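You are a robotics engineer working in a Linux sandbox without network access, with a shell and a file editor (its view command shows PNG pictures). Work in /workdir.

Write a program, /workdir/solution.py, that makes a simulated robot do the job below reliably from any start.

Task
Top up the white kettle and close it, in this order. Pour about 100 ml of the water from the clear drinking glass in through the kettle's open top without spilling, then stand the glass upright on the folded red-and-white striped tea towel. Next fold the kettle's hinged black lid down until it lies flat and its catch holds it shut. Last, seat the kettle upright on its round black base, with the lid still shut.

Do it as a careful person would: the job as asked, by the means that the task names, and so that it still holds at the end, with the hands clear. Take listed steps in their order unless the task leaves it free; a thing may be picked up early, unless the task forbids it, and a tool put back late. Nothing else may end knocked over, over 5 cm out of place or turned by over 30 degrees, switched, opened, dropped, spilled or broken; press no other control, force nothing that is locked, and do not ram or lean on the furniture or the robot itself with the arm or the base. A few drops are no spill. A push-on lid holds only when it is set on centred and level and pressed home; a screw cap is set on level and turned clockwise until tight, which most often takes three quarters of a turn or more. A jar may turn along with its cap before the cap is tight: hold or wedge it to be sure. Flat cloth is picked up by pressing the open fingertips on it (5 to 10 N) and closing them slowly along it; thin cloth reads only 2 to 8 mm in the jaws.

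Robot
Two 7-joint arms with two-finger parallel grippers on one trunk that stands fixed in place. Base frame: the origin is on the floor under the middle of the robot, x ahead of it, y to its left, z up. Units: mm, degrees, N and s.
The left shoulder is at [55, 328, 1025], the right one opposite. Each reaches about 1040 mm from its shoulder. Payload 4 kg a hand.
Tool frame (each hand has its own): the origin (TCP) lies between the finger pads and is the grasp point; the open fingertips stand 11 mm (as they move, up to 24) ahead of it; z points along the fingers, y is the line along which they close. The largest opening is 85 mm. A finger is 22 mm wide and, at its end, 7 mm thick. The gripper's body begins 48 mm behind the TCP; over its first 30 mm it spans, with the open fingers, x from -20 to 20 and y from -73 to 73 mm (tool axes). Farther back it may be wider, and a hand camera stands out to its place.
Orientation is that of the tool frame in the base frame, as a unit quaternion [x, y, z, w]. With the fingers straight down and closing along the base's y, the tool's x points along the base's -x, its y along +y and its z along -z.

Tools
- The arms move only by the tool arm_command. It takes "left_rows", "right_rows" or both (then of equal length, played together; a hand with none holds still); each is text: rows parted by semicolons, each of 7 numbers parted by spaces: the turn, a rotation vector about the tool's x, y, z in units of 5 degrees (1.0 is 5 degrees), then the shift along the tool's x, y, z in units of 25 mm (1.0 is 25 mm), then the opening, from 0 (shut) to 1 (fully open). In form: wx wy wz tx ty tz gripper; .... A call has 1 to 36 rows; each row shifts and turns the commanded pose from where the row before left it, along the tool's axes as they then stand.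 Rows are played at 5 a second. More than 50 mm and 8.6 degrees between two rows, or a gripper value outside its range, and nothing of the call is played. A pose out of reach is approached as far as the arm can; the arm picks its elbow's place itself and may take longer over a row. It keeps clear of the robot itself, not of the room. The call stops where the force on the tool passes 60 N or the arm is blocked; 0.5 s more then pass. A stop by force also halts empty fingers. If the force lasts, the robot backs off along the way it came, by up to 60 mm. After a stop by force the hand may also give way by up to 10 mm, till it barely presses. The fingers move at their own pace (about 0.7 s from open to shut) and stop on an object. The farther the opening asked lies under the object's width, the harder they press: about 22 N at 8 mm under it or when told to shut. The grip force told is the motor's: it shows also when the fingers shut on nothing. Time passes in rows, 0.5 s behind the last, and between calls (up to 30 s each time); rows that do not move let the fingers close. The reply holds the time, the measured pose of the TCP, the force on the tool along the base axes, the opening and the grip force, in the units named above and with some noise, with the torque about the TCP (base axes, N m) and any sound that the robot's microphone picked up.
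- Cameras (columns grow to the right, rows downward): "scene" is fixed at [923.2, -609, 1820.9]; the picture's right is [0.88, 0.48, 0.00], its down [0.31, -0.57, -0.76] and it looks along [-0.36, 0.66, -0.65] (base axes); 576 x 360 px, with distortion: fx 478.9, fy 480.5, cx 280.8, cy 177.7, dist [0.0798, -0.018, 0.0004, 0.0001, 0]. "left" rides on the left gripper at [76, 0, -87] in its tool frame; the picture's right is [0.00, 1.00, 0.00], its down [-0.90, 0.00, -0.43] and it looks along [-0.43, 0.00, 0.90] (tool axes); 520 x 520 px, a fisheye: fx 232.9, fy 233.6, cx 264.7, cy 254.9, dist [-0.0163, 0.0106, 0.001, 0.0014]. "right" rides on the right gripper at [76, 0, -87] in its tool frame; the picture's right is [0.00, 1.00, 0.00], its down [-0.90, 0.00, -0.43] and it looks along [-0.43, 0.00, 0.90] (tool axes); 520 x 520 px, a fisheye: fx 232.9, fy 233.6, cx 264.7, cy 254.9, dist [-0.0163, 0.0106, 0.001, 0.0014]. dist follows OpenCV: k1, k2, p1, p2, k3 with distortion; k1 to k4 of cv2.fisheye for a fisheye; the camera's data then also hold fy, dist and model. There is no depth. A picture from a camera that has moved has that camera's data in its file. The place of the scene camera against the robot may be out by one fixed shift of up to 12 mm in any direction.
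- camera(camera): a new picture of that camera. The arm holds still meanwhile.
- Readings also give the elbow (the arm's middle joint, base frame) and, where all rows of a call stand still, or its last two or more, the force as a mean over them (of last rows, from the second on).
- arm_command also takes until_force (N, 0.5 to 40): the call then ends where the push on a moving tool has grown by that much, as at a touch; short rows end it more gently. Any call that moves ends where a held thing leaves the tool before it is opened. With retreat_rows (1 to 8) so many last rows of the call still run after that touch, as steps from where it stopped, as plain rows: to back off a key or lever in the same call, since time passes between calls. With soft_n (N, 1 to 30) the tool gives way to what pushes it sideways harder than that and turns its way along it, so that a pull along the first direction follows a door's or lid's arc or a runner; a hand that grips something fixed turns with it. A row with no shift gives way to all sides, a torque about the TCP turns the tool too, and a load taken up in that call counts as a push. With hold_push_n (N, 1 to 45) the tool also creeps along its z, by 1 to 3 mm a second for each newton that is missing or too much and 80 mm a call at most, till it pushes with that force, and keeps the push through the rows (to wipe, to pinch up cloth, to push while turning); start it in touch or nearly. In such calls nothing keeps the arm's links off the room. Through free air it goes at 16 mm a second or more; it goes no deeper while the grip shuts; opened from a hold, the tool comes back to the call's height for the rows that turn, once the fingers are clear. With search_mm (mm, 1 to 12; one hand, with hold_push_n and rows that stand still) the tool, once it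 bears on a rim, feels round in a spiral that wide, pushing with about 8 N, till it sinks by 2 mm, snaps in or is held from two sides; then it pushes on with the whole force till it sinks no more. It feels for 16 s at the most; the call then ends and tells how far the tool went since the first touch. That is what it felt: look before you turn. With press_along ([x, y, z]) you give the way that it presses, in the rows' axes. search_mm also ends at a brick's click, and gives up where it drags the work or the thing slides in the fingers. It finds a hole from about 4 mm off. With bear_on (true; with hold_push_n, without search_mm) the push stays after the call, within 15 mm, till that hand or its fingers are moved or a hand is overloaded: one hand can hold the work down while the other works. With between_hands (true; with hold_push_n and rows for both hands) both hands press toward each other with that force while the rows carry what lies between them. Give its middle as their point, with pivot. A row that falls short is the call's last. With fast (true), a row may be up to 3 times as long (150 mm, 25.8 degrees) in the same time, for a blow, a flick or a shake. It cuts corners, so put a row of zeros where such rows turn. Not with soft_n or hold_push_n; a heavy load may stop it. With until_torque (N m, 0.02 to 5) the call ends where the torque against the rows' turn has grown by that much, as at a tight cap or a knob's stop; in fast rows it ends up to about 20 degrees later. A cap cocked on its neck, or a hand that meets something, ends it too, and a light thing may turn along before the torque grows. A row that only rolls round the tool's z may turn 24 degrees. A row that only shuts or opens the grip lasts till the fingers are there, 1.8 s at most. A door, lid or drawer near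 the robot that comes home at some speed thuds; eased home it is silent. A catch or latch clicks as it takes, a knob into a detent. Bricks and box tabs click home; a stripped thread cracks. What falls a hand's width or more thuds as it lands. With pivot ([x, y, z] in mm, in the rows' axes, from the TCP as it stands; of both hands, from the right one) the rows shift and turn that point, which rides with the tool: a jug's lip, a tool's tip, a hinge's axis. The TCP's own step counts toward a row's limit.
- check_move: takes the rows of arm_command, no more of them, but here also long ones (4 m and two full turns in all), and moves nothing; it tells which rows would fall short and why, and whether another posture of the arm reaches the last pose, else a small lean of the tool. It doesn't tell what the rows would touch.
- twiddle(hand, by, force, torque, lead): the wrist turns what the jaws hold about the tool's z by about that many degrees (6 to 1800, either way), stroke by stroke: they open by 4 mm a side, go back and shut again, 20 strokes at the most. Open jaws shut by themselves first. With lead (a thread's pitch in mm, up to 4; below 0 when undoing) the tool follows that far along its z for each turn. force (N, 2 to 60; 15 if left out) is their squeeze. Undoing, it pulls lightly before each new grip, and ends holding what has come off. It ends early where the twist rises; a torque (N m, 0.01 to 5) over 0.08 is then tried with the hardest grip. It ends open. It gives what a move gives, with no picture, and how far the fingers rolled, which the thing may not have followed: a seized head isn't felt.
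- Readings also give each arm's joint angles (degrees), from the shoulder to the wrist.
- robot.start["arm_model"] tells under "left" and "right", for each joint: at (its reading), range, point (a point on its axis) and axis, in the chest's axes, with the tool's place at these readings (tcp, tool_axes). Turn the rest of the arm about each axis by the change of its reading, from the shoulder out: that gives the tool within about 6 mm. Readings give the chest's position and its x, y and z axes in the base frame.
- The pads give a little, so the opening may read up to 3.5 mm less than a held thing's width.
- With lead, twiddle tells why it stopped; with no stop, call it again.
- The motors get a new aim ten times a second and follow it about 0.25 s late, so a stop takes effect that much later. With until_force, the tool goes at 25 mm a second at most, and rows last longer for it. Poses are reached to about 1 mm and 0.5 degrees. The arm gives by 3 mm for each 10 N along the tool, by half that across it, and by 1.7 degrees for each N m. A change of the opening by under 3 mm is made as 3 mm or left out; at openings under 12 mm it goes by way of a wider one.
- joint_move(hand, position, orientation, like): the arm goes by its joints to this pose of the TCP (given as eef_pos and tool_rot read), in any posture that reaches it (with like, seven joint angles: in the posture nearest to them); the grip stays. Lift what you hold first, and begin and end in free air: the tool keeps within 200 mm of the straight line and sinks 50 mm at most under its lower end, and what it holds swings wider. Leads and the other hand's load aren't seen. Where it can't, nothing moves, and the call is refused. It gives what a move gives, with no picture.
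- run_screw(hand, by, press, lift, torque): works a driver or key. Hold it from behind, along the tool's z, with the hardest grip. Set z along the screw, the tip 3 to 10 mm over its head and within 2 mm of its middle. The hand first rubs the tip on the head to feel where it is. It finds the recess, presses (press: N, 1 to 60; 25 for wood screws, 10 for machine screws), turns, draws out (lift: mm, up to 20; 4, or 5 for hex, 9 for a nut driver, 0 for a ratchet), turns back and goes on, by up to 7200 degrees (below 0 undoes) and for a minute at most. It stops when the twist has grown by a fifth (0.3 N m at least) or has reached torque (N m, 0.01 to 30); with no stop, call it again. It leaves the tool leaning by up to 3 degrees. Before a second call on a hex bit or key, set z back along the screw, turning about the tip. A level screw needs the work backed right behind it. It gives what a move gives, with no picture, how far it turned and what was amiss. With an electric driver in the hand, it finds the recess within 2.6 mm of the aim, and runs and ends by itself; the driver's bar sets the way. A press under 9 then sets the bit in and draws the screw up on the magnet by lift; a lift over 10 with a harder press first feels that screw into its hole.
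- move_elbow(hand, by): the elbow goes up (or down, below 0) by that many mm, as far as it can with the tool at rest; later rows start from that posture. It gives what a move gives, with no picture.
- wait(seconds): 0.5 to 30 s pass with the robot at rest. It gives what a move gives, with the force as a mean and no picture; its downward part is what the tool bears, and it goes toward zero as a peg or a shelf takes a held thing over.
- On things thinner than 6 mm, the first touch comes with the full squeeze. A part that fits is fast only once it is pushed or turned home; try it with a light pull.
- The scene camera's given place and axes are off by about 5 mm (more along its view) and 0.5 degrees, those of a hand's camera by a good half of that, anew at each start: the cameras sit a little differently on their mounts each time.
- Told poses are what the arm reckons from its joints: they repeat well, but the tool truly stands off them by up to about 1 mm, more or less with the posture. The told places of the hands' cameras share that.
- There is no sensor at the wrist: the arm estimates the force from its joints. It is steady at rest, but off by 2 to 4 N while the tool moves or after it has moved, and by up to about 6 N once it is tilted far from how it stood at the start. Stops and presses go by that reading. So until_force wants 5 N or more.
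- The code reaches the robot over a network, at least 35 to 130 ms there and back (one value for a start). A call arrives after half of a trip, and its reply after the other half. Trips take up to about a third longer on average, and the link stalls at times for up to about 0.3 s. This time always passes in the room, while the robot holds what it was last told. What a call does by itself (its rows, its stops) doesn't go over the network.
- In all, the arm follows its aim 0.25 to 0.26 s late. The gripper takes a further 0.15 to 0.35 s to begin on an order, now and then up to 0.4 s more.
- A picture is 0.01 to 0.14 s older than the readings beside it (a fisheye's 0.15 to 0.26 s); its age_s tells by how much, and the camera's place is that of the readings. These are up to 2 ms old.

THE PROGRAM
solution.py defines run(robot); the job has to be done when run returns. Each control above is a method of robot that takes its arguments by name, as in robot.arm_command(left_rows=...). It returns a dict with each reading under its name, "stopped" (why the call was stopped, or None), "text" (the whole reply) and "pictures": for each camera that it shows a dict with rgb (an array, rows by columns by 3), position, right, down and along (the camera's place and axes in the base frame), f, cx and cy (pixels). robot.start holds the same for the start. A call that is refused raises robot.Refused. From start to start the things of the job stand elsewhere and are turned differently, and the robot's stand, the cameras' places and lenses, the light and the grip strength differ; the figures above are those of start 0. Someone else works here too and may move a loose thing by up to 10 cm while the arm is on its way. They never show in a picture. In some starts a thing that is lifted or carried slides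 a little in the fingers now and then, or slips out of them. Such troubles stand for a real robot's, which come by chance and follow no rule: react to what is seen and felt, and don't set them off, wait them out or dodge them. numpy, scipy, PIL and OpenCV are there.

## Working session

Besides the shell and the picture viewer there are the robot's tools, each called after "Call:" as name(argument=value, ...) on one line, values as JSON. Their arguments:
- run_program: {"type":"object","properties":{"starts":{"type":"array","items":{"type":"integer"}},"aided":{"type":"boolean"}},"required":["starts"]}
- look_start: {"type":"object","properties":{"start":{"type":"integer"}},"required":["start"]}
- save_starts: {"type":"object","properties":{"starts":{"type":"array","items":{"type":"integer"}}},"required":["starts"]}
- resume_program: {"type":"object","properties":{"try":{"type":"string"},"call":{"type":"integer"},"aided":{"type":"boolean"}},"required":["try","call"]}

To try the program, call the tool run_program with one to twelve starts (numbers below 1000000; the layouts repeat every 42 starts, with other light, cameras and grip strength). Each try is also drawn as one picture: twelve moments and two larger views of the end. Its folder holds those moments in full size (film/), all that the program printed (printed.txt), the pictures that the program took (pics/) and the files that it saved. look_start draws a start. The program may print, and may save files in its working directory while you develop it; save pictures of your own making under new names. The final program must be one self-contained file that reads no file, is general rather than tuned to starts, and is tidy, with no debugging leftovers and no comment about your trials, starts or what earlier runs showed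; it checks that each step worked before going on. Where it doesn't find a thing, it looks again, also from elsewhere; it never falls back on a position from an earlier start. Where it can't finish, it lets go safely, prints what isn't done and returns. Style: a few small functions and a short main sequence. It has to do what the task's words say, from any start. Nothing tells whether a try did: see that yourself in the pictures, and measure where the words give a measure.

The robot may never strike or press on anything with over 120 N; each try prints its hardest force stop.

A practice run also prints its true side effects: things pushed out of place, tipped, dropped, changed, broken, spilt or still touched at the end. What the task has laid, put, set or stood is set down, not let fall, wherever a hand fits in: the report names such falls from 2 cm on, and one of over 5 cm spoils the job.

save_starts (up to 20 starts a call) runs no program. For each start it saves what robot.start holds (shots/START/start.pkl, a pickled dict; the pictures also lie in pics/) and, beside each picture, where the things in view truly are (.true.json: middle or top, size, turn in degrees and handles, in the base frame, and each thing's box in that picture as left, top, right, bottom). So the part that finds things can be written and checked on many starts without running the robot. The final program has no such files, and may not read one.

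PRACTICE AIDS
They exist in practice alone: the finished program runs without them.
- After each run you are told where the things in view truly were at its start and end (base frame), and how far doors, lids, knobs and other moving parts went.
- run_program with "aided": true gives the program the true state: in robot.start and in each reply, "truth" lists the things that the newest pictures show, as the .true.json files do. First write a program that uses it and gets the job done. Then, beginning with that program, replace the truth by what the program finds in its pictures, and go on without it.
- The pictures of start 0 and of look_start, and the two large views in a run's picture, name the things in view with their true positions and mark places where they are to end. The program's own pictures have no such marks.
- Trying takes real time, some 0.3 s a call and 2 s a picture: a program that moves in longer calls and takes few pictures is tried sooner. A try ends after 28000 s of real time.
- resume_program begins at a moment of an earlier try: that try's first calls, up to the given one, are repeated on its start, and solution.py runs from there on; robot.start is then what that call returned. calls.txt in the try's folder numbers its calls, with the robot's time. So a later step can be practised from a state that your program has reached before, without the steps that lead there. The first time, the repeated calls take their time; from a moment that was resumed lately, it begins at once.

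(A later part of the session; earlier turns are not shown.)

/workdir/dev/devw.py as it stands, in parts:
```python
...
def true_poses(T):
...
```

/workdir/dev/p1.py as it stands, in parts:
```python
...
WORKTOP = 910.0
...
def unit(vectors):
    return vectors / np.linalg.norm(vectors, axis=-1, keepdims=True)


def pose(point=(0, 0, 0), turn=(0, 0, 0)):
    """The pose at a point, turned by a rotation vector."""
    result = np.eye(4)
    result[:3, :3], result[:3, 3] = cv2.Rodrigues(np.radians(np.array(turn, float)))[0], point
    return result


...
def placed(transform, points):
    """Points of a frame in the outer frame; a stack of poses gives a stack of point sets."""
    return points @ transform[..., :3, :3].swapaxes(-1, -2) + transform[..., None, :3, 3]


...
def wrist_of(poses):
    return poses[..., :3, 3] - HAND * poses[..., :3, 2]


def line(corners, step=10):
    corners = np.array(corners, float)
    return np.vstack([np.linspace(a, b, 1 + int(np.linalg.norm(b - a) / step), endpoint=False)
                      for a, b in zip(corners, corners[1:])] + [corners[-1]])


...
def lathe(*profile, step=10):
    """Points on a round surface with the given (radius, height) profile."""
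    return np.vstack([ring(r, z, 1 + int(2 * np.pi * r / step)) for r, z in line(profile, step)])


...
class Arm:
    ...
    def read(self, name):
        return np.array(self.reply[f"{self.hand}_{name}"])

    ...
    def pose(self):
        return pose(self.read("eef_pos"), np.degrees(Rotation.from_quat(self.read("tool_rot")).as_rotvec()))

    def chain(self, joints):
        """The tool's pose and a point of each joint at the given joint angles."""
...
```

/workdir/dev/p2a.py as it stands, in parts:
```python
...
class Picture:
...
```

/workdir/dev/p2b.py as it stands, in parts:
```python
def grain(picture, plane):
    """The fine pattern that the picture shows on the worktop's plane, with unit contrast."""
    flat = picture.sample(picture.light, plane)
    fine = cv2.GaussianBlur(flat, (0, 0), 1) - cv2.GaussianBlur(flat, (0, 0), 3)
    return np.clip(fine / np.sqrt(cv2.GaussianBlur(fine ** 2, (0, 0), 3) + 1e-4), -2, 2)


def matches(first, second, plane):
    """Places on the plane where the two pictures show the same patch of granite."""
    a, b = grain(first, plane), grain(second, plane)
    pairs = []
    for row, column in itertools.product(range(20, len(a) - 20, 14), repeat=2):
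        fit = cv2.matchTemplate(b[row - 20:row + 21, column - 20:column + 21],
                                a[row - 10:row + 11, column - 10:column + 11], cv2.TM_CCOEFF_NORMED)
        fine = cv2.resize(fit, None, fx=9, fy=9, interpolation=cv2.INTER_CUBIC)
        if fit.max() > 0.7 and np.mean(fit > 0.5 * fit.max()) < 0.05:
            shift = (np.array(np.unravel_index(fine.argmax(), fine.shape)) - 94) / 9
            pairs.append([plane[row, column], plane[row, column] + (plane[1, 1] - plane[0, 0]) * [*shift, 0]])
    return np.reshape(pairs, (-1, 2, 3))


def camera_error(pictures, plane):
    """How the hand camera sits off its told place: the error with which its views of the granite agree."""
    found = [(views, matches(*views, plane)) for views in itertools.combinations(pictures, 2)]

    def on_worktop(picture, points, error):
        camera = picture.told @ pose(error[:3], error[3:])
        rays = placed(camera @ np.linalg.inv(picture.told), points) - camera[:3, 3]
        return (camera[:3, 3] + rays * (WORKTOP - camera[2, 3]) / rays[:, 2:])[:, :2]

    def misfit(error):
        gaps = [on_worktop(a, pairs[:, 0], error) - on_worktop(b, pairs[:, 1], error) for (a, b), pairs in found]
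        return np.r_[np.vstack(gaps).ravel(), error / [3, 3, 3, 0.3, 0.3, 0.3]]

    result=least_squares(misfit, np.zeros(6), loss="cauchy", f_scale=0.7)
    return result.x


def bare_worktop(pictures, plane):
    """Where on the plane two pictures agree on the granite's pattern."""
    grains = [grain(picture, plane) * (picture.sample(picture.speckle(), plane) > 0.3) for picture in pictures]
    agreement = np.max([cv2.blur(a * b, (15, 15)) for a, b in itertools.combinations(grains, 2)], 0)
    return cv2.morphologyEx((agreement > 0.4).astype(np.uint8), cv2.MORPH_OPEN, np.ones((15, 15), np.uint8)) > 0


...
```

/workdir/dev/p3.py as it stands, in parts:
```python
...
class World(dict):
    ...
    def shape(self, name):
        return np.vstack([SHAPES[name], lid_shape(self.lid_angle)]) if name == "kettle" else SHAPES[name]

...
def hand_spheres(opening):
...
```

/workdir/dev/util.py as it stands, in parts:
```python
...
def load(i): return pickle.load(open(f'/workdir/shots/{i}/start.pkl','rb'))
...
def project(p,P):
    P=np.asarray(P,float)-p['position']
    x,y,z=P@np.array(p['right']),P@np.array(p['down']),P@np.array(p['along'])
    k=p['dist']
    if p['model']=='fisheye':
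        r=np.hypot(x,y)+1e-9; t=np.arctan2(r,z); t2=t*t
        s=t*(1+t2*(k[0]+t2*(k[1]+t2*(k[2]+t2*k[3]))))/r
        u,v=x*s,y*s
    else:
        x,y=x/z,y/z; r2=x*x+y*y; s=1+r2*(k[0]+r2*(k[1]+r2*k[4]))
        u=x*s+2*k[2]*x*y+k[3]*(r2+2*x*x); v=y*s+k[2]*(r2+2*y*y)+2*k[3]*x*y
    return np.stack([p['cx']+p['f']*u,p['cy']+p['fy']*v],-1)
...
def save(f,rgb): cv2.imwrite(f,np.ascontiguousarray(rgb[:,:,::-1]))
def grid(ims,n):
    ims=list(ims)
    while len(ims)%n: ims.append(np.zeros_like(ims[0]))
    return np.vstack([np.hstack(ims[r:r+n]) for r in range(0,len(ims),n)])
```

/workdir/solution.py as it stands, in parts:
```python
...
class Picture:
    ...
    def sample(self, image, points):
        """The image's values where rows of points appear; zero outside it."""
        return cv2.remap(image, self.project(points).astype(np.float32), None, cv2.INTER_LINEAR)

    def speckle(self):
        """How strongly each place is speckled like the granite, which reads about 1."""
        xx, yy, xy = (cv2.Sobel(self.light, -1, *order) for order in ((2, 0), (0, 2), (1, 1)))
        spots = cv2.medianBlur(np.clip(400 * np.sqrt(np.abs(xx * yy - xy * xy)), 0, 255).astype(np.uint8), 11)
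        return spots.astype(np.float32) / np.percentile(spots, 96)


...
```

View /workdir/dev/v.png

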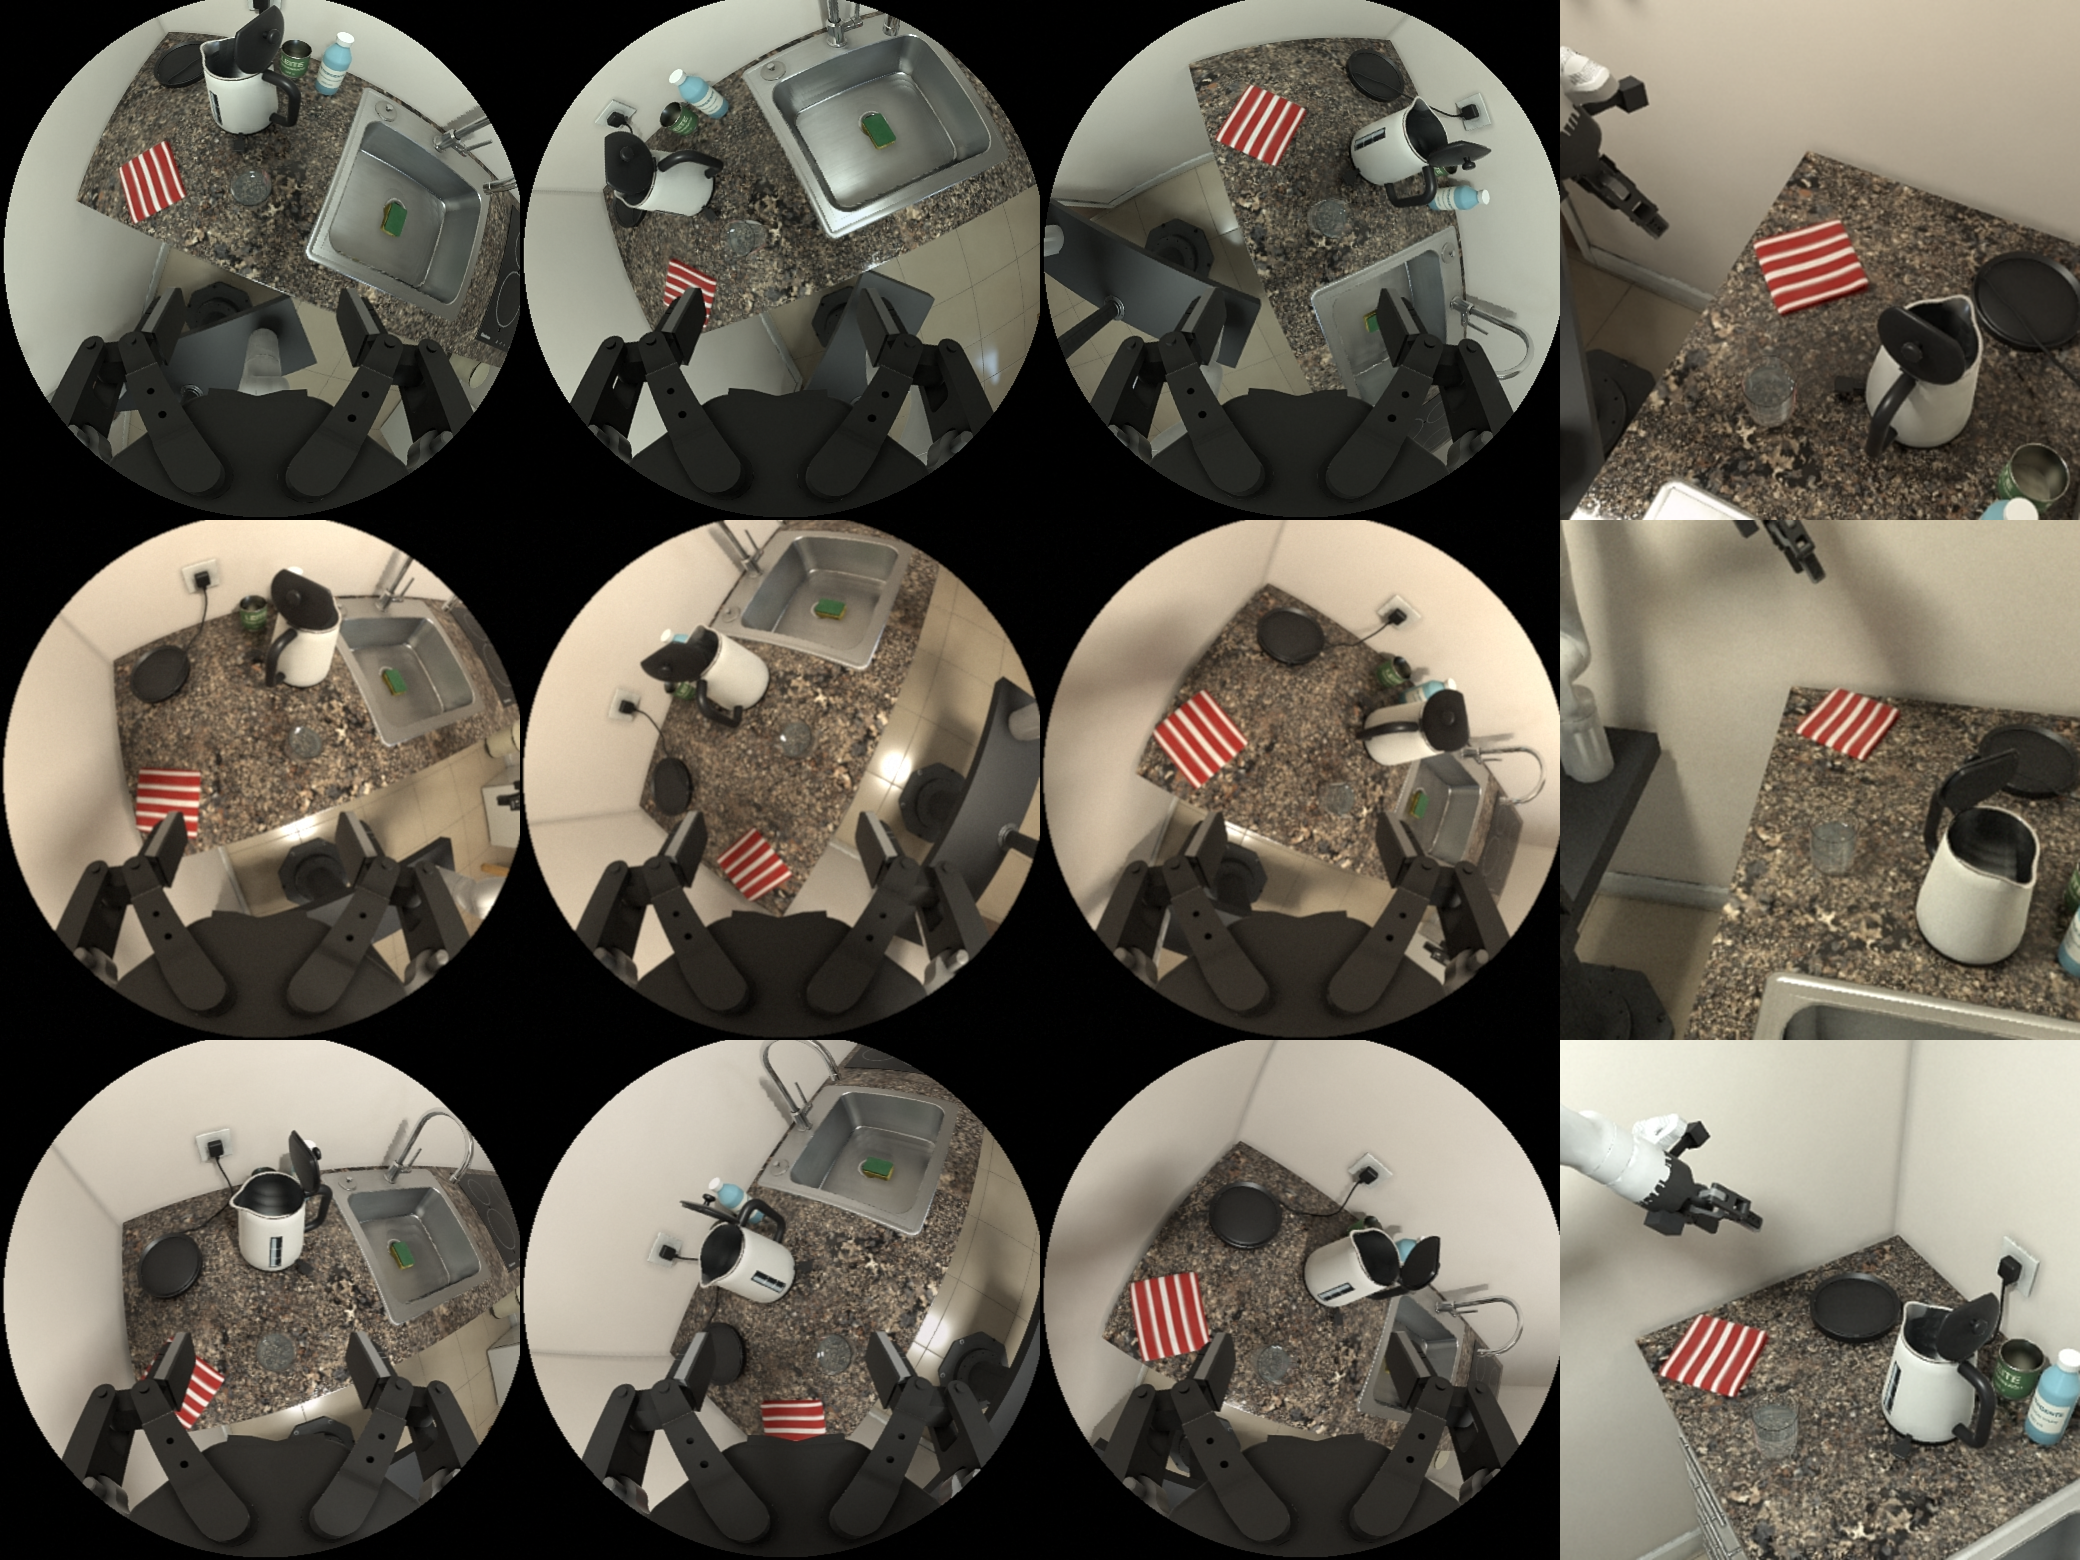

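```bash
cd /workdir/dev; cat > v2.py <<'E'
import pickle,sys,glob
from util import *
ims=[]
for d in sys.argv[1:]:
    M,L=pickle.load(open(f'/workdir/runs/{d}/log.pkl','rb'))
    sel=[l for l in L if l['cam']!='scene' and 'arrange_kettle' not in l['where'] and l['where'][0] in('take_glass','pour','stand_glass')]
    print([(l['where'][-1],l.get('name')) for l in sel])
    sel=[sel[i] for i in (0,1,2,3,-4,-3,-2,-1)]
    for l in sel:
        ims.append(l['pic']['rgb'][20:420,60:460])
save('v.png',grid(ims,4))
E
python v2.py 030_start52 030_start76; python - <<'E'
import pickle
M,L=pickle.load(open('/workdir/runs/030_start52/log.pkl','rb'))
for k,v in L[-1]['all'].items(): print(k,v)
E
```

```text
[('locate', 'glass'), ('locate', 'glass'), ('take_glass', None), ('locate', 'kettle'), ('pour', None), ('pour', None), ('pour', None), ('pour', None), ('locate', 'towel'), ('locate', 'glass')]
[('locate', 'glass'), ('locate', 'glass'), ('take_glass', None), ('locate', 'kettle'), ('pour', None), ('pour', None), ('pour', None), ('pour', None), ('locate', 'towel'), ('locate', 'glass')]
drinking glass {'name': 'drinking glass', 'centre': [593.0, -258.0, 973.0], 'size': [79.0, 79.0, 92.0], 'yaw': 48.0, 'tilt': 0, 'foot_top_z': [927.0, 1019.0]}
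kettle {'name': 'kettle', 'centre': [877.0, -472.0, 1029.0], 'size': [219.0, 156.0, 196.0], 'yaw': -148.0, 'tilt': 3, 'foot_top_z': [924.0, 1133.0], 'handles': [[799.0, -522.0, 1048.0]]}
folded tea towel {'name': 'folded tea towel', 'centre': [593.0, -257.0, 918.0], 'size': [158.0, 164.0, 17.0], 'yaw': 89.0, 'tilt': 0, 'foot_top_z': [909.0, 927.0]}
kettle lid {'name': 'kettle lid', 'centre': [906.0, -458.0, 1128.0], 'handles': [[920.0, -448.0, 1151.0]], 'moves': 'turns', 'axis': [0.53, -0.85, -0.03], 'pivot': [856.0, -488.0, 1131.0], 'now': -0.0, 'shut_open': [0.0, 82.0]}
kettle base {'name': 'kettle base', 'top': [899.0, -455.0, 927.0], 'size': [179.0, 179.0, 23.0], 'yaw': 47.0, 'centre': [899.0, -455.0, 921.0], 'tilt': 0, 'foot_top_z': [910.0, 933.0]}
kettle switch {'name': 'kettle switch', 'centre': [801.0, -403.0, 956.0], 'handles': [[797.0, -401.0, 961.0]], 'moves': 'turns', 'axis': [-0.47, -0.88, 0.02], 'pivot': [836.0, -421.0, 955.0], 'now': 0.0, 'shut_open': [0.0, 14.0]}
top kitchen unit drawer {'name': 'top kitchen unit drawer', 'centre': [653.0, -372.0, 787.0], 'handles': [[480.0, -199.0, 805.0]], 'moves': 'slides', 'axis': [-0.71, 0.71, 0.0], 'now': 0.0, 'shut_open': [0.0, 475.0]}
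washing-up liquid cap {'name': 'washing-up liquid cap', 'centre': [664.0, -762.0, 1091.0], 'size': [35.0, 35.0, 16.0], 'yaw': -135.0, 'tilt': 0, 'foot_top_z': [1083.0, 1098.0]}
bottle of washing-up liquid {'name': 'bottle of washing-up liquid', 'centre': [664.0, -762.0, 1002.0], 'size': [62.0, 62.0, 185.0], 'yaw': -135.0, 'tilt': 0, 'foot_top_z': [910.0, 1095.0]}
empty condensed milk tin {'name': 'empty condensed milk tin', 'centre': [750.0, -707.0, 951.0], 'size': [74.0, 73.0, 82.0], 'yaw': 135.0, 'tilt': 0, 'foot_top_z': [910.0, 992.0]}
plug {'name': 'plug', 'centre': [551.0, -894.0, 926.0], 'size': [68.0, 68.0, 27.0], 'yaw': -135.0, 'tilt': 0, 'foot_top_z': [912.0, 939.0], 'handles': [[551.0, -894.0, 935.0]]}
second kitchen unit drawer {'name': 'second kitchen unit drawer', 'centre': [653.0, -372.0, 642.0], 'handles': [[480.0, -199.0, 659.0]], 'moves': 'slides', 'axis': [-0.71, 0.71, 0.0], 'now': 0.0, 'shut_open': [0.0, 475.0]}
kettle base cord {'name': 'kettle base cord', 'centre': [851.0, -531.0, 959.0], 'corners': [[860.0, -662.0, 1050.0], [860.0, -662.0, 1050.0], [840.0, -385.0, 921.0], [834.0, -385.0, 917.0]], 'top_z': 1050.0}
kettle base plug {'name': 'kettle base plug', 'centre': [868.0, -670.0, 1080.0], 'size': [36.0, 40.0, 43.0], 'yaw': -135.0, 'tilt': 90, 'foot_top_z': [1060.0, 1100.0]}
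tap spout {'name': 'tap spout', 'centre': [366.0, -978.0, 1182.0], 'handles': [[286.0, -899.0, 1146.0]], 'moves': 'turns', 'axis': [0.0, 0.0, 1.0], 'pivot': [421.0, -1033.0, 1002.0], 'now': 0.0, 'shut_open': [0.0, 60.0]}
```

View /workdir/dev/v.png

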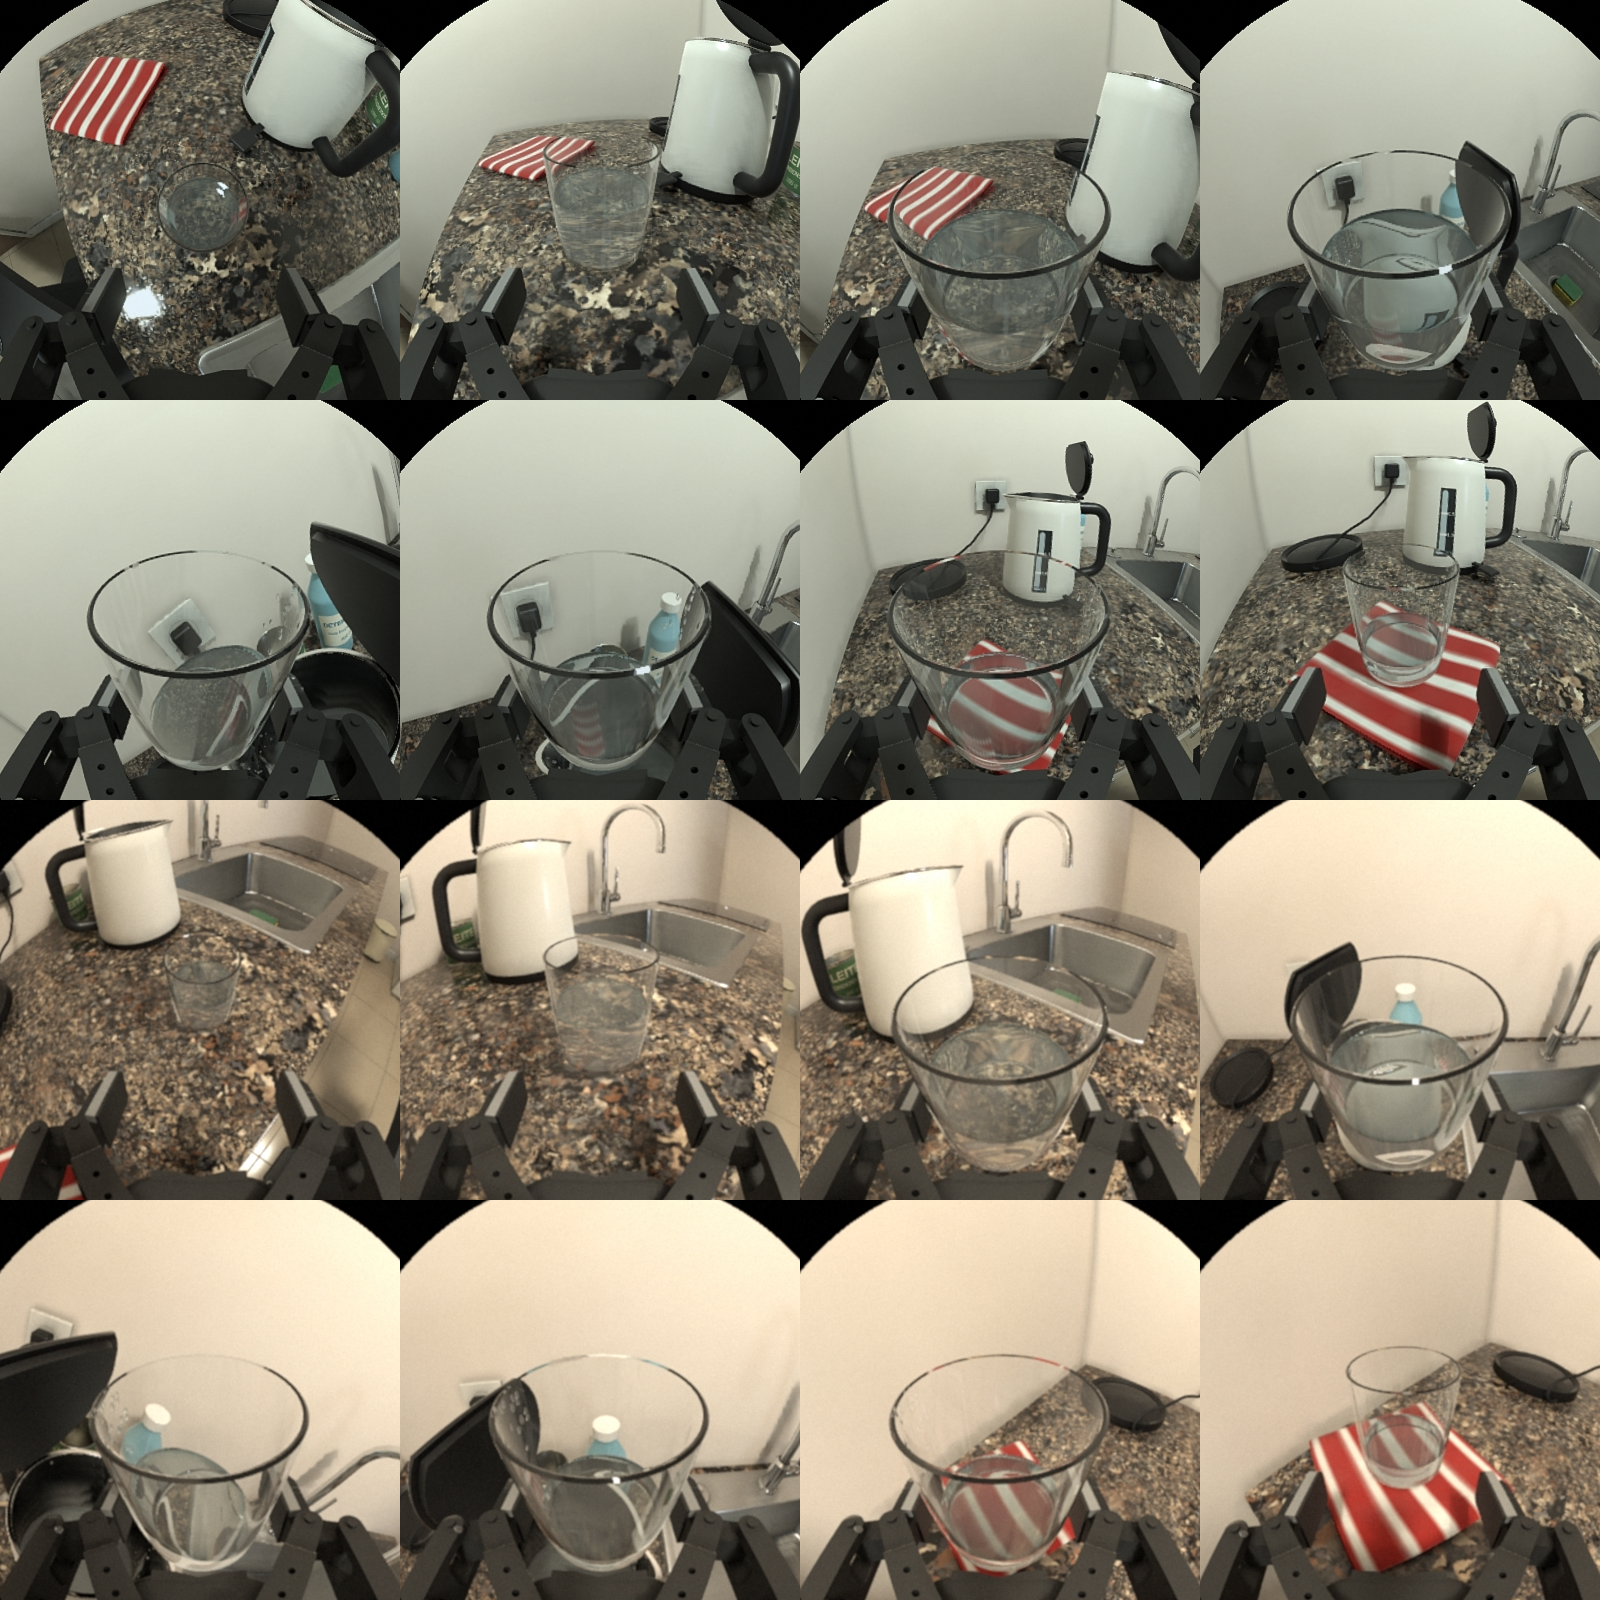

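```bash
cd /workdir/dev
cp p2a.py p2a_old.py; cp p2b.py p2b_old.py; cp p4.py p4_c5.py
cat > c1.py <<'E'
import pickle,sys,glob,time
for f in('p1','p2a','p2b','p3','devw'): exec(open(f+'.py').read())
np.set_printoptions(precision=1,suppress=True,linewidth=200)
def matches(first, second, plane, reach):
    a, b = grain(first, plane), grain(second, plane)
    pairs, wide = [], 10 + reach
    for row, column in itertools.product(range(wide, len(a) - wide, 14), repeat=2):
        fit = cv2.matchTemplate(b[row - wide:row + wide + 1, column - wide:column + wide + 1],
                                a[row - 10:row + 11, column - 10:column + 11], cv2.TM_CCOEFF_NORMED)
        if fit.max() > 0.65 and np.sum(fit > 0.5 * fit.max()) < 22:
            fine = cv2.resize(fit, None, fx=9, fy=9, interpolation=cv2.INTER_CUBIC)
            shift = (np.array(np.unravel_index(fine.argmax(), fine.shape)) - 4) / 9 - reach
            pairs.append([plane[row, column], plane[row, column] + (plane[1, 1] - plane[0, 0]) * [*shift, 0]])
    return np.reshape(pairs, (-1, 2, 3))
def camera_errors(pictures, plane):
    found = [(views, matches(*views, plane, 16)) for views in itertools.combinations(pictures, 2)]
    def on_worktop(picture, points, errors):
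        error = errors.reshape(2, 6)[int(picture.data["model"] != "fisheye")]
        camera = picture.told @ pose(error[:3], error[3:])
        rays = placed(camera @ np.linalg.inv(picture.told), points) - camera[:3, 3]
        return (camera[:3, 3] + rays * (WORKTOP - camera[2, 3]) / rays[:, 2:])[:, :2]
    def misfit(errors):
        gaps = [on_worktop(a, pairs[:, 0], errors) - on_worktop(b, pairs[:, 1], errors) for (a, b), pairs in found]
        return np.r_[np.vstack(gaps).ravel(), errors / np.repeat([3, 0.3, 9, 0.5], 3)]
    r=least_squares(misfit, np.zeros(12), loss="soft_l1", f_scale=0.5)
    print([len(p) for _,p in found], 'med %.2f'%np.median(np.abs(r.fun)), 'far',np.mean(np.abs(r.fun)>2).round(2), 'maxshift',max(np.abs(p[:,1]-p[:,0]).max() for _,p in found if len(p)).round(),end=' ')
    return r.x.reshape(2,6)
for d in sorted(glob.glob('../runs/0[23]*/log.pkl'))[::3]:
    M,L=pickle.load(open(d,'rb'))
    if L[0]['where'][0]!='survey': continue
    plane=M['middle']+grid(*[np.arange(-600, 600, 2.5)] * 2, [0])[:, :, 0]
    t=time.time(); pics=[Picture(l['pic']) for l in L[:3]]+[Picture(M['start']['pictures']['scene'])]
    print(d[8:-8],end=' '); e=camera_errors(pics,plane); print(e[0]-M['err'],e[1],'%.1fs'%(time.time()-t))
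E
python c1.py
```

```text
020_start0 [128, 113, 87, 110, 99, 98] med 0.39 far 0.16 maxshift 41.0 [-1.5  0.3  2.6  0.   0.1 -0.2] [-8.3  4.6  6.8 -0.5  0.1 -0.1] 0.5s
020_start3 [127, 124, 121, 113, 140, 139] med 0.30 far 0.11 maxshift 41.0 [-1.1 -0.1  1.7 -0.   0.1 -0. ] [ 1.5 -1.   3.7  0.6 -0.2  0.1] 0.4s
020_start6 [93, 90, 48, 54, 60, 29] med 0.25 far 0.06 maxshift 41.0 [-1.1  0.   0.4 -0.   0.1  0. ] [ 0.3  5.2  3.9  0.   0.4 -0. ] 0.4s
020_start9 [123, 114, 88, 85, 82, 64] med 0.28 far 0.1 maxshift 41.0 [-0.2 -0.   0.6 -0.   0.   0.1] [ 0.6  9.5  8.4 -0.4  0.3 -0. ] 0.4s
021_start18 [125, 120, 121, 109, 109, 118] med 0.34 far 0.12 maxshift 41.0 [-1.4  0.1  2.3  0.   0.1 -0.1] [ 1.   3.9 12.2 -0.1 -0.2 -0.2] 0.4s
022_start12 [107, 112, 123, 92, 121, 124] med 0.29 far 0.11 maxshift 41.0 [-0.6  0.3  2.   0.   0.1 -0.1] [ 2.1  2.   3.  -0.3 -0.3  0.1] 0.4s
022_start3 [122, 127, 121, 118, 138, 141] med 0.25 far 0.1 maxshift 41.0 [-1.1  0.1  1.3  0.   0.1 -0.1] [-1.8 -2.3 -0.7  0.6 -0.  -0. ] 0.4s
023_start13 [96, 93, 111, 86, 125, 119] med 0.32 far 0.1 maxshift 41.0 [-2.5 -1.8  2.7 -0.2  0.3  0.1] [ 2.6  0.5  8.8 -0.1  0.1 -0.3] 0.4s
025_start11 [127, 123, 96, 122, 114, 112] med 0.31 far 0.09 maxshift 41.0 [-0.8  0.6  1.8  0.1  0.1 -0. ] [ 4.5  0.8  9.2 -0.1  0.1  0.3] 0.5s
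025_start35 [152, 147, 166, 144, 153, 160] med 0.21 far 0.08 maxshift 41.0 [-1.6 -0.1  1.1 -0.   0.2 -0. ] [ 9.4  1.2 12.1 -0.5 -0.  -0.2] 0.5s
029_start42 [94, 103, 91, 92, 80, 100] med 0.32 far 0.18 maxshift 41.0 [-1.   0.1  2.1  0.   0.1 -0. ] [ 1.5  5.  14.9  0.   0.  -0.2] 0.4s
029_start53 [113, 105, 101, 97, 111, 114] med 0.25 far 0.09 maxshift 41.0 [-0.5 -0.9  1.1 -0.1  0.1 -0. ] [-6.5  2.6  8.  -0.2  0.3  0.2] 0.4s
029_start73 [127, 125, 150, 110, 145, 136] med 0.26 far 0.11 maxshift 41.0 [-1.3 -0.3  2.2 -0.   0.1 -0. ] [-3.5  4.8  6.   0.4  0.3  0.3] 0.5s
030_start51 [101, 101, 91, 62, 104, 80] med 0.28 far 0.07 maxshift 41.0 [ 0.3  0.4  1.8  0.  -0.   0. ] [ 5.7 -2.1  0.7 -0.3 -0.6  0.3] 0.4s
030_start76 [126, 134, 131, 110, 125, 110] med 0.24 far 0.09 maxshift 41.0 [ 0.3  0.   1.5  0.  -0.   0.1] [ 3.4  6.4 11.2  0.2  0.1 -0.4] 0.5s
030_start92 [117, 108, 104, 97, 110, 107] med 0.38 far 0.15 maxshift 41.0 [-3.5 -0.1  1.4 -0.   0.4 -0.1] [ 8.2  0.7  7.3 -0.1  0.1  0.2] 0.5s
```

```bash
cd /workdir/dev; python - <<'E'
s=open('c1.py').read()
s=s.replace('''r=least_squares(misfit, np.zeros(12), loss="soft_l1", f_scale=0.5)''','''x=np.zeros(12)
    for scale in (5,0.7): r=least_squares(misfit, x, loss="cauchy", f_scale=scale); x=r.x''')
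open('c1.py','w').write(s)
E
python c1.py
```

```text
020_start0 [128, 113, 87, 110, 99, 98] med 0.27 far 0.14 maxshift 41.0 [ 0.1  0.4  0.   0.  -0.  -0. ] [-5.2  7.7 -0.9 -0.2  0.   0.4] 0.5s
020_start3 [127, 124, 121, 113, 140, 139] med 0.26 far 0.11 maxshift 41.0 [-0.3  0.2  0.2  0.   0.   0. ] [-2.2 -2.8 -1.5  0.6  0.   0. ] 0.5s
020_start6 [93, 90, 48, 54, 60, 29] med 0.24 far 0.06 maxshift 41.0 [-0.6  0.3 -0.1  0.   0.1  0. ] [ 0.3  4.5  2.2  0.   0.3 -0. ] 0.4s
020_start9 [123, 114, 88, 85, 82, 64] med 0.27 far 0.09 maxshift 41.0 [ 0.3  0.3 -0.5  0.  -0.   0.1] [ 0.5  9.5  5.7 -0.4  0.3 -0. ] 0.4s
021_start18 [125, 120, 121, 109, 109, 118] med 0.28 far 0.12 maxshift 41.0 [ 0.3 -0.1  0.3 -0.  -0.   0. ] [-1.5  4.4  7.1 -0.1 -0.1 -0.1] 0.5s
022_start12 [107, 112, 123, 92, 121, 124] med 0.25 far 0.11 maxshift 41.0 [ 0.3  0.2  0.3  0.  -0.  -0. ] [ 1.1  0.8 -2.  -0.3 -0.2  0.2] 0.5s
022_start3 [122, 127, 121, 118, 138, 141] med 0.23 far 0.1 maxshift 41.0 [-0.6  0.1  0.1  0.   0.1 -0. ] [-3.2 -2.6 -4.1  0.6  0.  -0. ] 0.4s
023_start13 [96, 93, 111, 86, 125, 119] med 0.24 far 0.1 maxshift 41.0 [-0.9 -0.   0.2 -0.   0.1  0.1] [ 0.4  0.4  1.3 -0.   0.2 -0.4] 0.5s
025_start11 [127, 123, 96, 122, 114, 112] med 0.26 far 0.09 maxshift 41.0 [ 0.3  0.2  0.8  0.  -0.   0. ] [ 5.5 -1.2  4.1 -0.2  0.1  0.4] 0.5s
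025_start35 [152, 147, 166, 144, 153, 160] med 0.18 far 0.09 maxshift 41.0 [-0.1  0.   0.   0.   0.   0. ] [ 7.5  0.7  8.3 -0.5  0.  -0.2] 0.5s
029_start42 [94, 103, 91, 92, 80, 100] med 0.23 far 0.18 maxshift 41.0 [ 0.2  0.2 -0.   0.  -0.   0.1] [ 1.   3.8  7.9  0.1  0.  -0.1] 0.4s
029_start53 [113, 105, 101, 97, 111, 114] med 0.21 far 0.09 maxshift 41.0 [-0.1 -0.3  0.  -0.   0.   0. ] [-7.4  1.7  5.  -0.2  0.4  0.2] 0.5s
029_start73 [127, 125, 150, 110, 145, 136] med 0.22 far 0.11 maxshift 41.0 [-0.4  0.1  0.4  0.   0.   0. ] [-4.6  4.   0.9  0.4  0.3  0.3] 0.5s
030_start51 [101, 101, 91, 62, 104, 80] med 0.23 far 0.07 maxshift 41.0 [ 1.1  0.3  0.6  0.  -0.1  0.1] [ 1.8 -1.6 -2.2 -0.2 -0.5  0.4] 0.5s
030_start76 [126, 134, 131, 110, 125, 110] med 0.22 far 0.09 maxshift 41.0 [ 0.2 -0.1  0.2 -0.  -0.   0.1] [ 4.5  5.1  7.3  0.1  0.1 -0.4] 0.5s
030_start92 [117, 108, 104, 97, 110, 107] med 0.25 far 0.15 maxshift 41.0 [-0.5  0.2 -0.6  0.   0.   0. ] [4.9 1.4 1.3 0.  0.3 0.1] 0.5s
```

```bash
cd /workdir/dev; cat > p2a.py <<'E'

# ---------------------------------------------------------------- pictures

class Picture:
    """A picture with its camera's pose; the spheres of the robot's own body may block its view."""

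    def __init__(self, data, body=np.zeros((0, 4)), error=np.zeros(6), granite=0):
        self.data, self.granite = data, granite
        self.told = pose(data["position"])
        self.told[:3, :3] = np.column_stack([data["right"], data["down"], data["along"]])
        self.camera = self.told @ pose(error[:3], error[3:])
        self.eye = self.camera[:3, 3]
        self.body = body[np.linalg.norm(body[:, :3] - self.eye, axis=1) > body[:, 3]]
        self.colour = np.log(cv2.GaussianBlur(data["rgb"].astype(np.float32), (0, 0), 0.7) + 25)
        self.light = self.colour.mean(2)

    def project(self, points):
        x, y, z = np.moveaxis((points - self.eye) @ self.camera[:3, :3], -1, 0)
        k, off_axis = self.data["dist"], np.hypot(x, y) + 1e-9
        if self.data["model"] == "fisheye":
            angle = np.arctan2(off_axis, z)
            radius = np.where(angle < FISHEYE_ANGLE, angle * np.polyval([*k[::-1], 1], angle ** 2), 9)
        else:
            slope = np.minimum(off_axis / np.maximum(z, 1e-6), 1.5)
            radius = slope * np.polyval([k[4], k[1], k[0], 1], slope ** 2)
        return np.stack([self.data["cx"] + self.data["f"] * radius * x / off_axis,
                         self.data["cy"] + self.data["fy"] * radius * y / off_axis], -1)

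    def sample(self, image, points):
        """The image's values where rows of points appear; zero outside it."""
        return cv2.remap(image, self.project(points).astype(np.float32), None, cv2.INTER_LINEAR)

    def sees(self, points, spheres):
        """Whether each point is in the picture, and behind neither the robot nor one of the spheres."""
        spheres = np.vstack([self.body, spheres])
        rays, centres = points - self.eye, spheres[:, :3] - self.eye
        along = unit(rays) @ centres.T
        hidden = (along > np.sqrt(np.abs(np.sum(centres ** 2, 1) - spheres[:, 3] ** 2))) & (
            along < np.linalg.norm(rays, axis=-1, keepdims=True))
        pixels = self.project(points)
        return ~hidden.any(-1) & np.all((pixels > 3) & (pixels < np.subtract(self.light.shape[::-1], 4)), -1)

    def speckle(self):
        """How strongly each place is speckled like the granite, which reads about 1."""
        xx, yy, xy = (cv2.Sobel(self.light, -1, *order) for order in ((2, 0), (0, 2), (1, 1)))
        spots = cv2.medianBlur(np.clip(400 * np.sqrt(np.abs(xx * yy - xy * xy)), 0, 255).astype(np.uint8), 11)
        return spots.astype(np.float32) / np.percentile(spots, 96)

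    def traits(self):
        """Brightness, redness and blueness of each place against the granite's, and its speckle."""
        red, green, blue = np.moveaxis(cv2.GaussianBlur(self.colour, (0, 0), 1.5) - self.granite, -1, 0)
        return np.dstack([green, red - green, blue - green, self.speckle()]).astype(np.float32)
E
cat > c2.py <<'E'
import pickle,sys,glob,time
from util import *
for d in ['030_start52','030_start76','029_start47','025_start0']:
    M,L=pickle.load(open(f'../runs/{d}/log.pkl','rb')); p=L[0]['pic']; im=p['rgb'].astype(float).mean(2)
    out=[]
    for a in np.arange(1.0,1.2,0.01):
        k=p['dist']; r=a*np.polyval([*k[::-1],1],a*a); t=np.linspace(-2.9,-0.2,100)
        u=p['cx']+p['f']*r*np.cos(t); v=p['cy']+p['fy']*r*np.sin(t); ok=(u>0)&(u<519)&(v>0)
        out.append((round(a,2),int(np.percentile(im[v[ok].astype(int),u[ok].astype(int)],70))))
    print(p['f'],p['cx'],p['cy'],[(float(a),b) for a,b in out[4:18]])
E
python c2.py
```

```text
232.9 264.7 254.9 [(1.04, 189), (1.05, 188), (1.06, 188), (1.07, 189), (1.08, 191), (1.09, 192), (1.1, 191), (1.11, 192), (1.12, 57), (1.13, 0), (1.14, 0), (1.15, 0), (1.16, 0), (1.17, 0)]
232.9 264.7 254.9 [(1.04, 221), (1.05, 219), (1.06, 220), (1.07, 221), (1.08, 223), (1.09, 223), (1.1, 219), (1.11, 220), (1.12, 129), (1.13, 0), (1.14, 0), (1.15, 0), (1.16, 0), (1.17, 0)]
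232.9 264.7 254.9 [(1.04, 214), (1.05, 213), (1.06, 215), (1.07, 214), (1.08, 216), (1.09, 216), (1.1, 214), (1.11, 215), (1.12, 104), (1.13, 0), (1.14, 0), (1.15, 0), (1.16, 0), (1.17, 0)]
232.9 264.7 254.9 [(1.04, 158), (1.05, 158), (1.06, 158), (1.07, 159), (1.08, 159), (1.09, 158), (1.1, 158), (1.11, 159), (1.12, 92), (1.13, 0), (1.14, 0), (1.15, 0), (1.16, 0), (1.17, 0)]
```

```bash
cd /workdir/dev; sed -i 's/^class Picture:/FISHEYE_ANGLE = 1.09\n\n\nclass Picture:/' p2a.py
python - <<'E'
s=open('p2b.py').read()
a=s.index('def matches'); b=s.index('def bare_worktop')
s=s[:a]+'''def matches(first, second, plane):
    """Places on the plane where the two pictures show the same patch of granite."""
    a, b = grain(first, plane), grain(second, plane)
    pairs = []
    for row, column in itertools.product(range(26, len(a) - 26, 14), repeat=2):
        fit = cv2.matchTemplate(b[row - 26:row + 27, column - 26:column + 27],
                                a[row - 10:row + 11, column - 10:column + 11], cv2.TM_CCOEFF_NORMED)
        if fit.max() > 0.65 and np.sum(fit > 0.5 * fit.max()) < 22:
            fine = cv2.resize(fit, None, fx=9, fy=9, interpolation=cv2.INTER_CUBIC)
            shift = (np.array(np.unravel_index(fine.argmax(), fine.shape)) - 148) / 9
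            pairs.append([plane[row, column], plane[row, column] + (plane[1, 1] - plane[0, 0]) * [*shift, 0]])
    return np.reshape(pairs, (-1, 2, 3))


def camera_errors(pictures, plane):
    """How the hand's and the scene's camera sit off their told places: so that all views of the granite agree."""
    found = [(views, matches(*views, plane)) for views in itertools.combinations(pictures, 2)]

    def on_worktop(picture, points, errors):
        error = errors[:6] if picture.data["model"] == "fisheye" else errors[6:]
        camera = picture.told @ pose(error[:3], error[3:])
        rays = placed(camera @ np.linalg.inv(picture.told), points) - camera[:3, 3]
        return (camera[:3, 3] + rays * (WORKTOP - camera[2, 3]) / rays[:, 2:])[:, :2]

    def misfit(errors):
        gaps = [on_worktop(a, pairs[:, 0], errors) - on_worktop(b, pairs[:, 1], errors) for (a, b), pairs in found]
        return np.r_[np.vstack(gaps).ravel(), errors / np.repeat([3, 0.3, 9, 0.5], 3)]

    rough = least_squares(misfit, np.zeros(12), loss="cauchy", f_scale=5).x
    return least_squares(misfit, rough, loss="cauchy", f_scale=0.7).x.reshape(2, 6)


'''+s[b:]
s=s.replace('''    return np.clip(fine / np.sqrt(cv2.GaussianBlur(fine ** 2, (0, 0), 3) + 1e-4), -2, 2)
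''','''    speckled = picture.sample(picture.speckle(), plane) > 0.3
    return speckled * np.clip(fine / np.sqrt(cv2.GaussianBlur(fine ** 2, (0, 0), 3) + 1e-4), -2, 2)
''').replace('''grains = [grain(picture, plane) * (picture.sample(picture.speckle(), plane) > 0.3) for picture in pictures]''','''grains = [grain(picture, plane) for picture in pictures]''')
open('p2b.py','w').write(s)
E
cat > ds.py <<'E'
# dataset from logs: for D in runs(): D.L entries with .P (Picture), .W (true poses)
import pickle,sys,glob,time,os
for f in('p1','p2a','p2b','p3','p2c','devw'):
    if os.path.exists(f+'.py'): exec(open(f+'.py').read())
import util
np.set_printoptions(precision=1,suppress=True,linewidth=200)
class R: pass
def body_of(start,reply):
    r=R(); r.start=start; out=[]
    for h in('left','right'):
        a=Arm(r,h); a.reply=reply; pts=a.chain(a.joints)[1]; s=hand_spheres(a.width)
        limb=line([pts[1],pts[3],wrist_of(a.pose)],50)
        out+= [np.c_[limb,np.full(len(limb),60)],np.c_[placed(a.pose,s[:,:3]),s[:,3]]]
    return np.vstack(out)
def load_run(d):
    M,L=pickle.load(open(f'/workdir/runs/{d}/log.pkl','rb')); D=R(); D.name=d; D.M=M; D.L=L
    D.plane=M['middle']+grid(*[np.arange(-600, 600, 2.5)] * 2, [0])[:, :, 0]
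    c=f'/workdir/runs/{d}/cal.pkl'
    if os.path.exists(c): D.err,D.bare,D.granite=pickle.load(open(c,'rb'))
    else:
        pics=[Picture(l['pic']) for l in L[:4]]; D.err=camera_errors(pics,D.plane)
        pics=[Picture(l['pic'],error=D.err[int(l['cam']=='scene')]) for l in L[:4]]
        D.bare=bare_worktop(pics[:3],D.plane); spots=D.plane[D.bare][None,::7]
        med=lambda ps:np.median(np.vstack([p.sample(cv2.blur(p.colour,(7,7)),spots)[p.sees(spots,np.zeros((0,4)))] for p in ps]),0)
        D.granite=[med(pics[:3]),med(pics[3:])]
        pickle.dump((D.err,D.bare,D.granite),open(c,'wb'))
    return D
def pic(D,i):
    l=D.L[i]; k=int(l['cam']=='scene')
    return Picture(l['pic'],body_of(D.M['start'],l['last']),D.err[k],D.granite[k])
def true_at(D,i):
    j=i+1 if i+1<len(D.L) and D.L[i]['cam']!='scene' and D.L[i+1]['cam']=='scene' else i
    if i<4: j=3
    return true_poses(D.L[j]['all'])
def names(pat='0[23]*'):
    return [d.split('/')[-2] for d in sorted(glob.glob(f'/workdir/runs/{pat}/log.pkl')) if d.split('/')[-2][:3] not in('024','026','027','028','015','016','017','018')]
E
cat > c3.py <<'E'
from ds import *
S={}
def add(k,p,pts,T):
    pts=pts[p.sees(pts,np.zeros((0,4)))]
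    if len(pts)>3: S.setdefault((k,p.data['model']=='fisheye'),[]).append(np.median(p.sample(T,pts[None])[0],0))
for d in names():
    D=load_run(d); W=true_at(D,0)
    for i in range(4):
        p=pic(D,i); T=p.traits()
        for k,pts in dict(kettle=lathe((35,20),(35,80)),base=lathe((10,15),(70,15)),glass=lathe((15,15),(15,45)),towel=lathe((5,17),(65,17)),bottle=lathe((12,110),(12,135)),tin=lathe((20,10),(20,30))).items():
            if k in W: add(k,p,placed(W[k],pts),T)
        g=D.plane[D.bare][::500]
        for x in g[:12]: add('granite',p,x+lathe((15,15),(15,45)),T)
np.set_printoptions(precision=2)
for k in sorted(S): print(k,len(S[k]),*[np.percentile(np.array(S[k])[:,c],[5,25,50,75,95]) for c in range(4)])
E
python c3.py
```

```text
('base', False) 48 [-0.61 -0.58 -0.54 -0.5  -0.46] [-0.09 -0.08 -0.07 -0.07 -0.06] [0.05 0.07 0.07 0.07 0.08] [0.07 0.11 0.15 0.24 0.33]
('base', True) 144 [-0.59 -0.52 -0.48 -0.44 -0.4 ] [-0.08 -0.08 -0.07 -0.07 -0.06] [0.06 0.07 0.07 0.07 0.08] [0.09 0.12 0.16 0.21 0.34]
('glass', False) 47 [0.01 0.09 0.13 0.17 0.23] [-0.09 -0.08 -0.08 -0.07 -0.06] [0.03 0.03 0.04 0.04 0.05] [0.35 0.4  0.42 0.5  0.67]
('glass', True) 141 [-0.03  0.01  0.04  0.08  0.14] [-0.09 -0.08 -0.08 -0.07 -0.06] [0.03 0.03 0.04 0.04 0.05] [0.36 0.43 0.47 0.53 0.67]
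('granite', False) 389 [-0.16 -0.    0.08  0.16  0.44] [-0.06 -0.03 -0.01  0.    0.19] [-0.02 -0.01  0.    0.02  0.04] [0.09 0.57 0.79 0.94 1.1 ]
('granite', True) 1553 [-0.45 -0.09  0.07  0.17  0.34] [-0.07 -0.03 -0.01 -0.    0.03] [-0.03 -0.01 -0.    0.02  0.05] [0.12 0.46 0.71 0.89 1.14]
('kettle', False) 48 [0.02 0.36 0.52 0.63 0.69] [-0.1  -0.09 -0.09 -0.08 -0.07] [0.04 0.05 0.05 0.06 0.07] [0.02 0.04 0.05 0.07 0.1 ]
('kettle', True) 144 [0.08 0.48 0.64 0.71 0.76] [-0.11 -0.09 -0.08 -0.08 -0.07] [0.03 0.04 0.05 0.05 0.06] [0.03 0.04 0.06 0.1  0.16]
('towel', False) 48 [0.06 0.1  0.11 0.15 0.17] [0.29 0.34 0.36 0.39 0.42] [0.03 0.03 0.03 0.04 0.04] [0.27 0.3  0.39 0.45 0.61]
('towel', True) 143 [-0.15 -0.04  0.03  0.09  0.15] [0.3  0.38 0.43 0.45 0.48] [0.02 0.03 0.03 0.03 0.04] [0.26 0.3  0.36 0.42 0.56]
```

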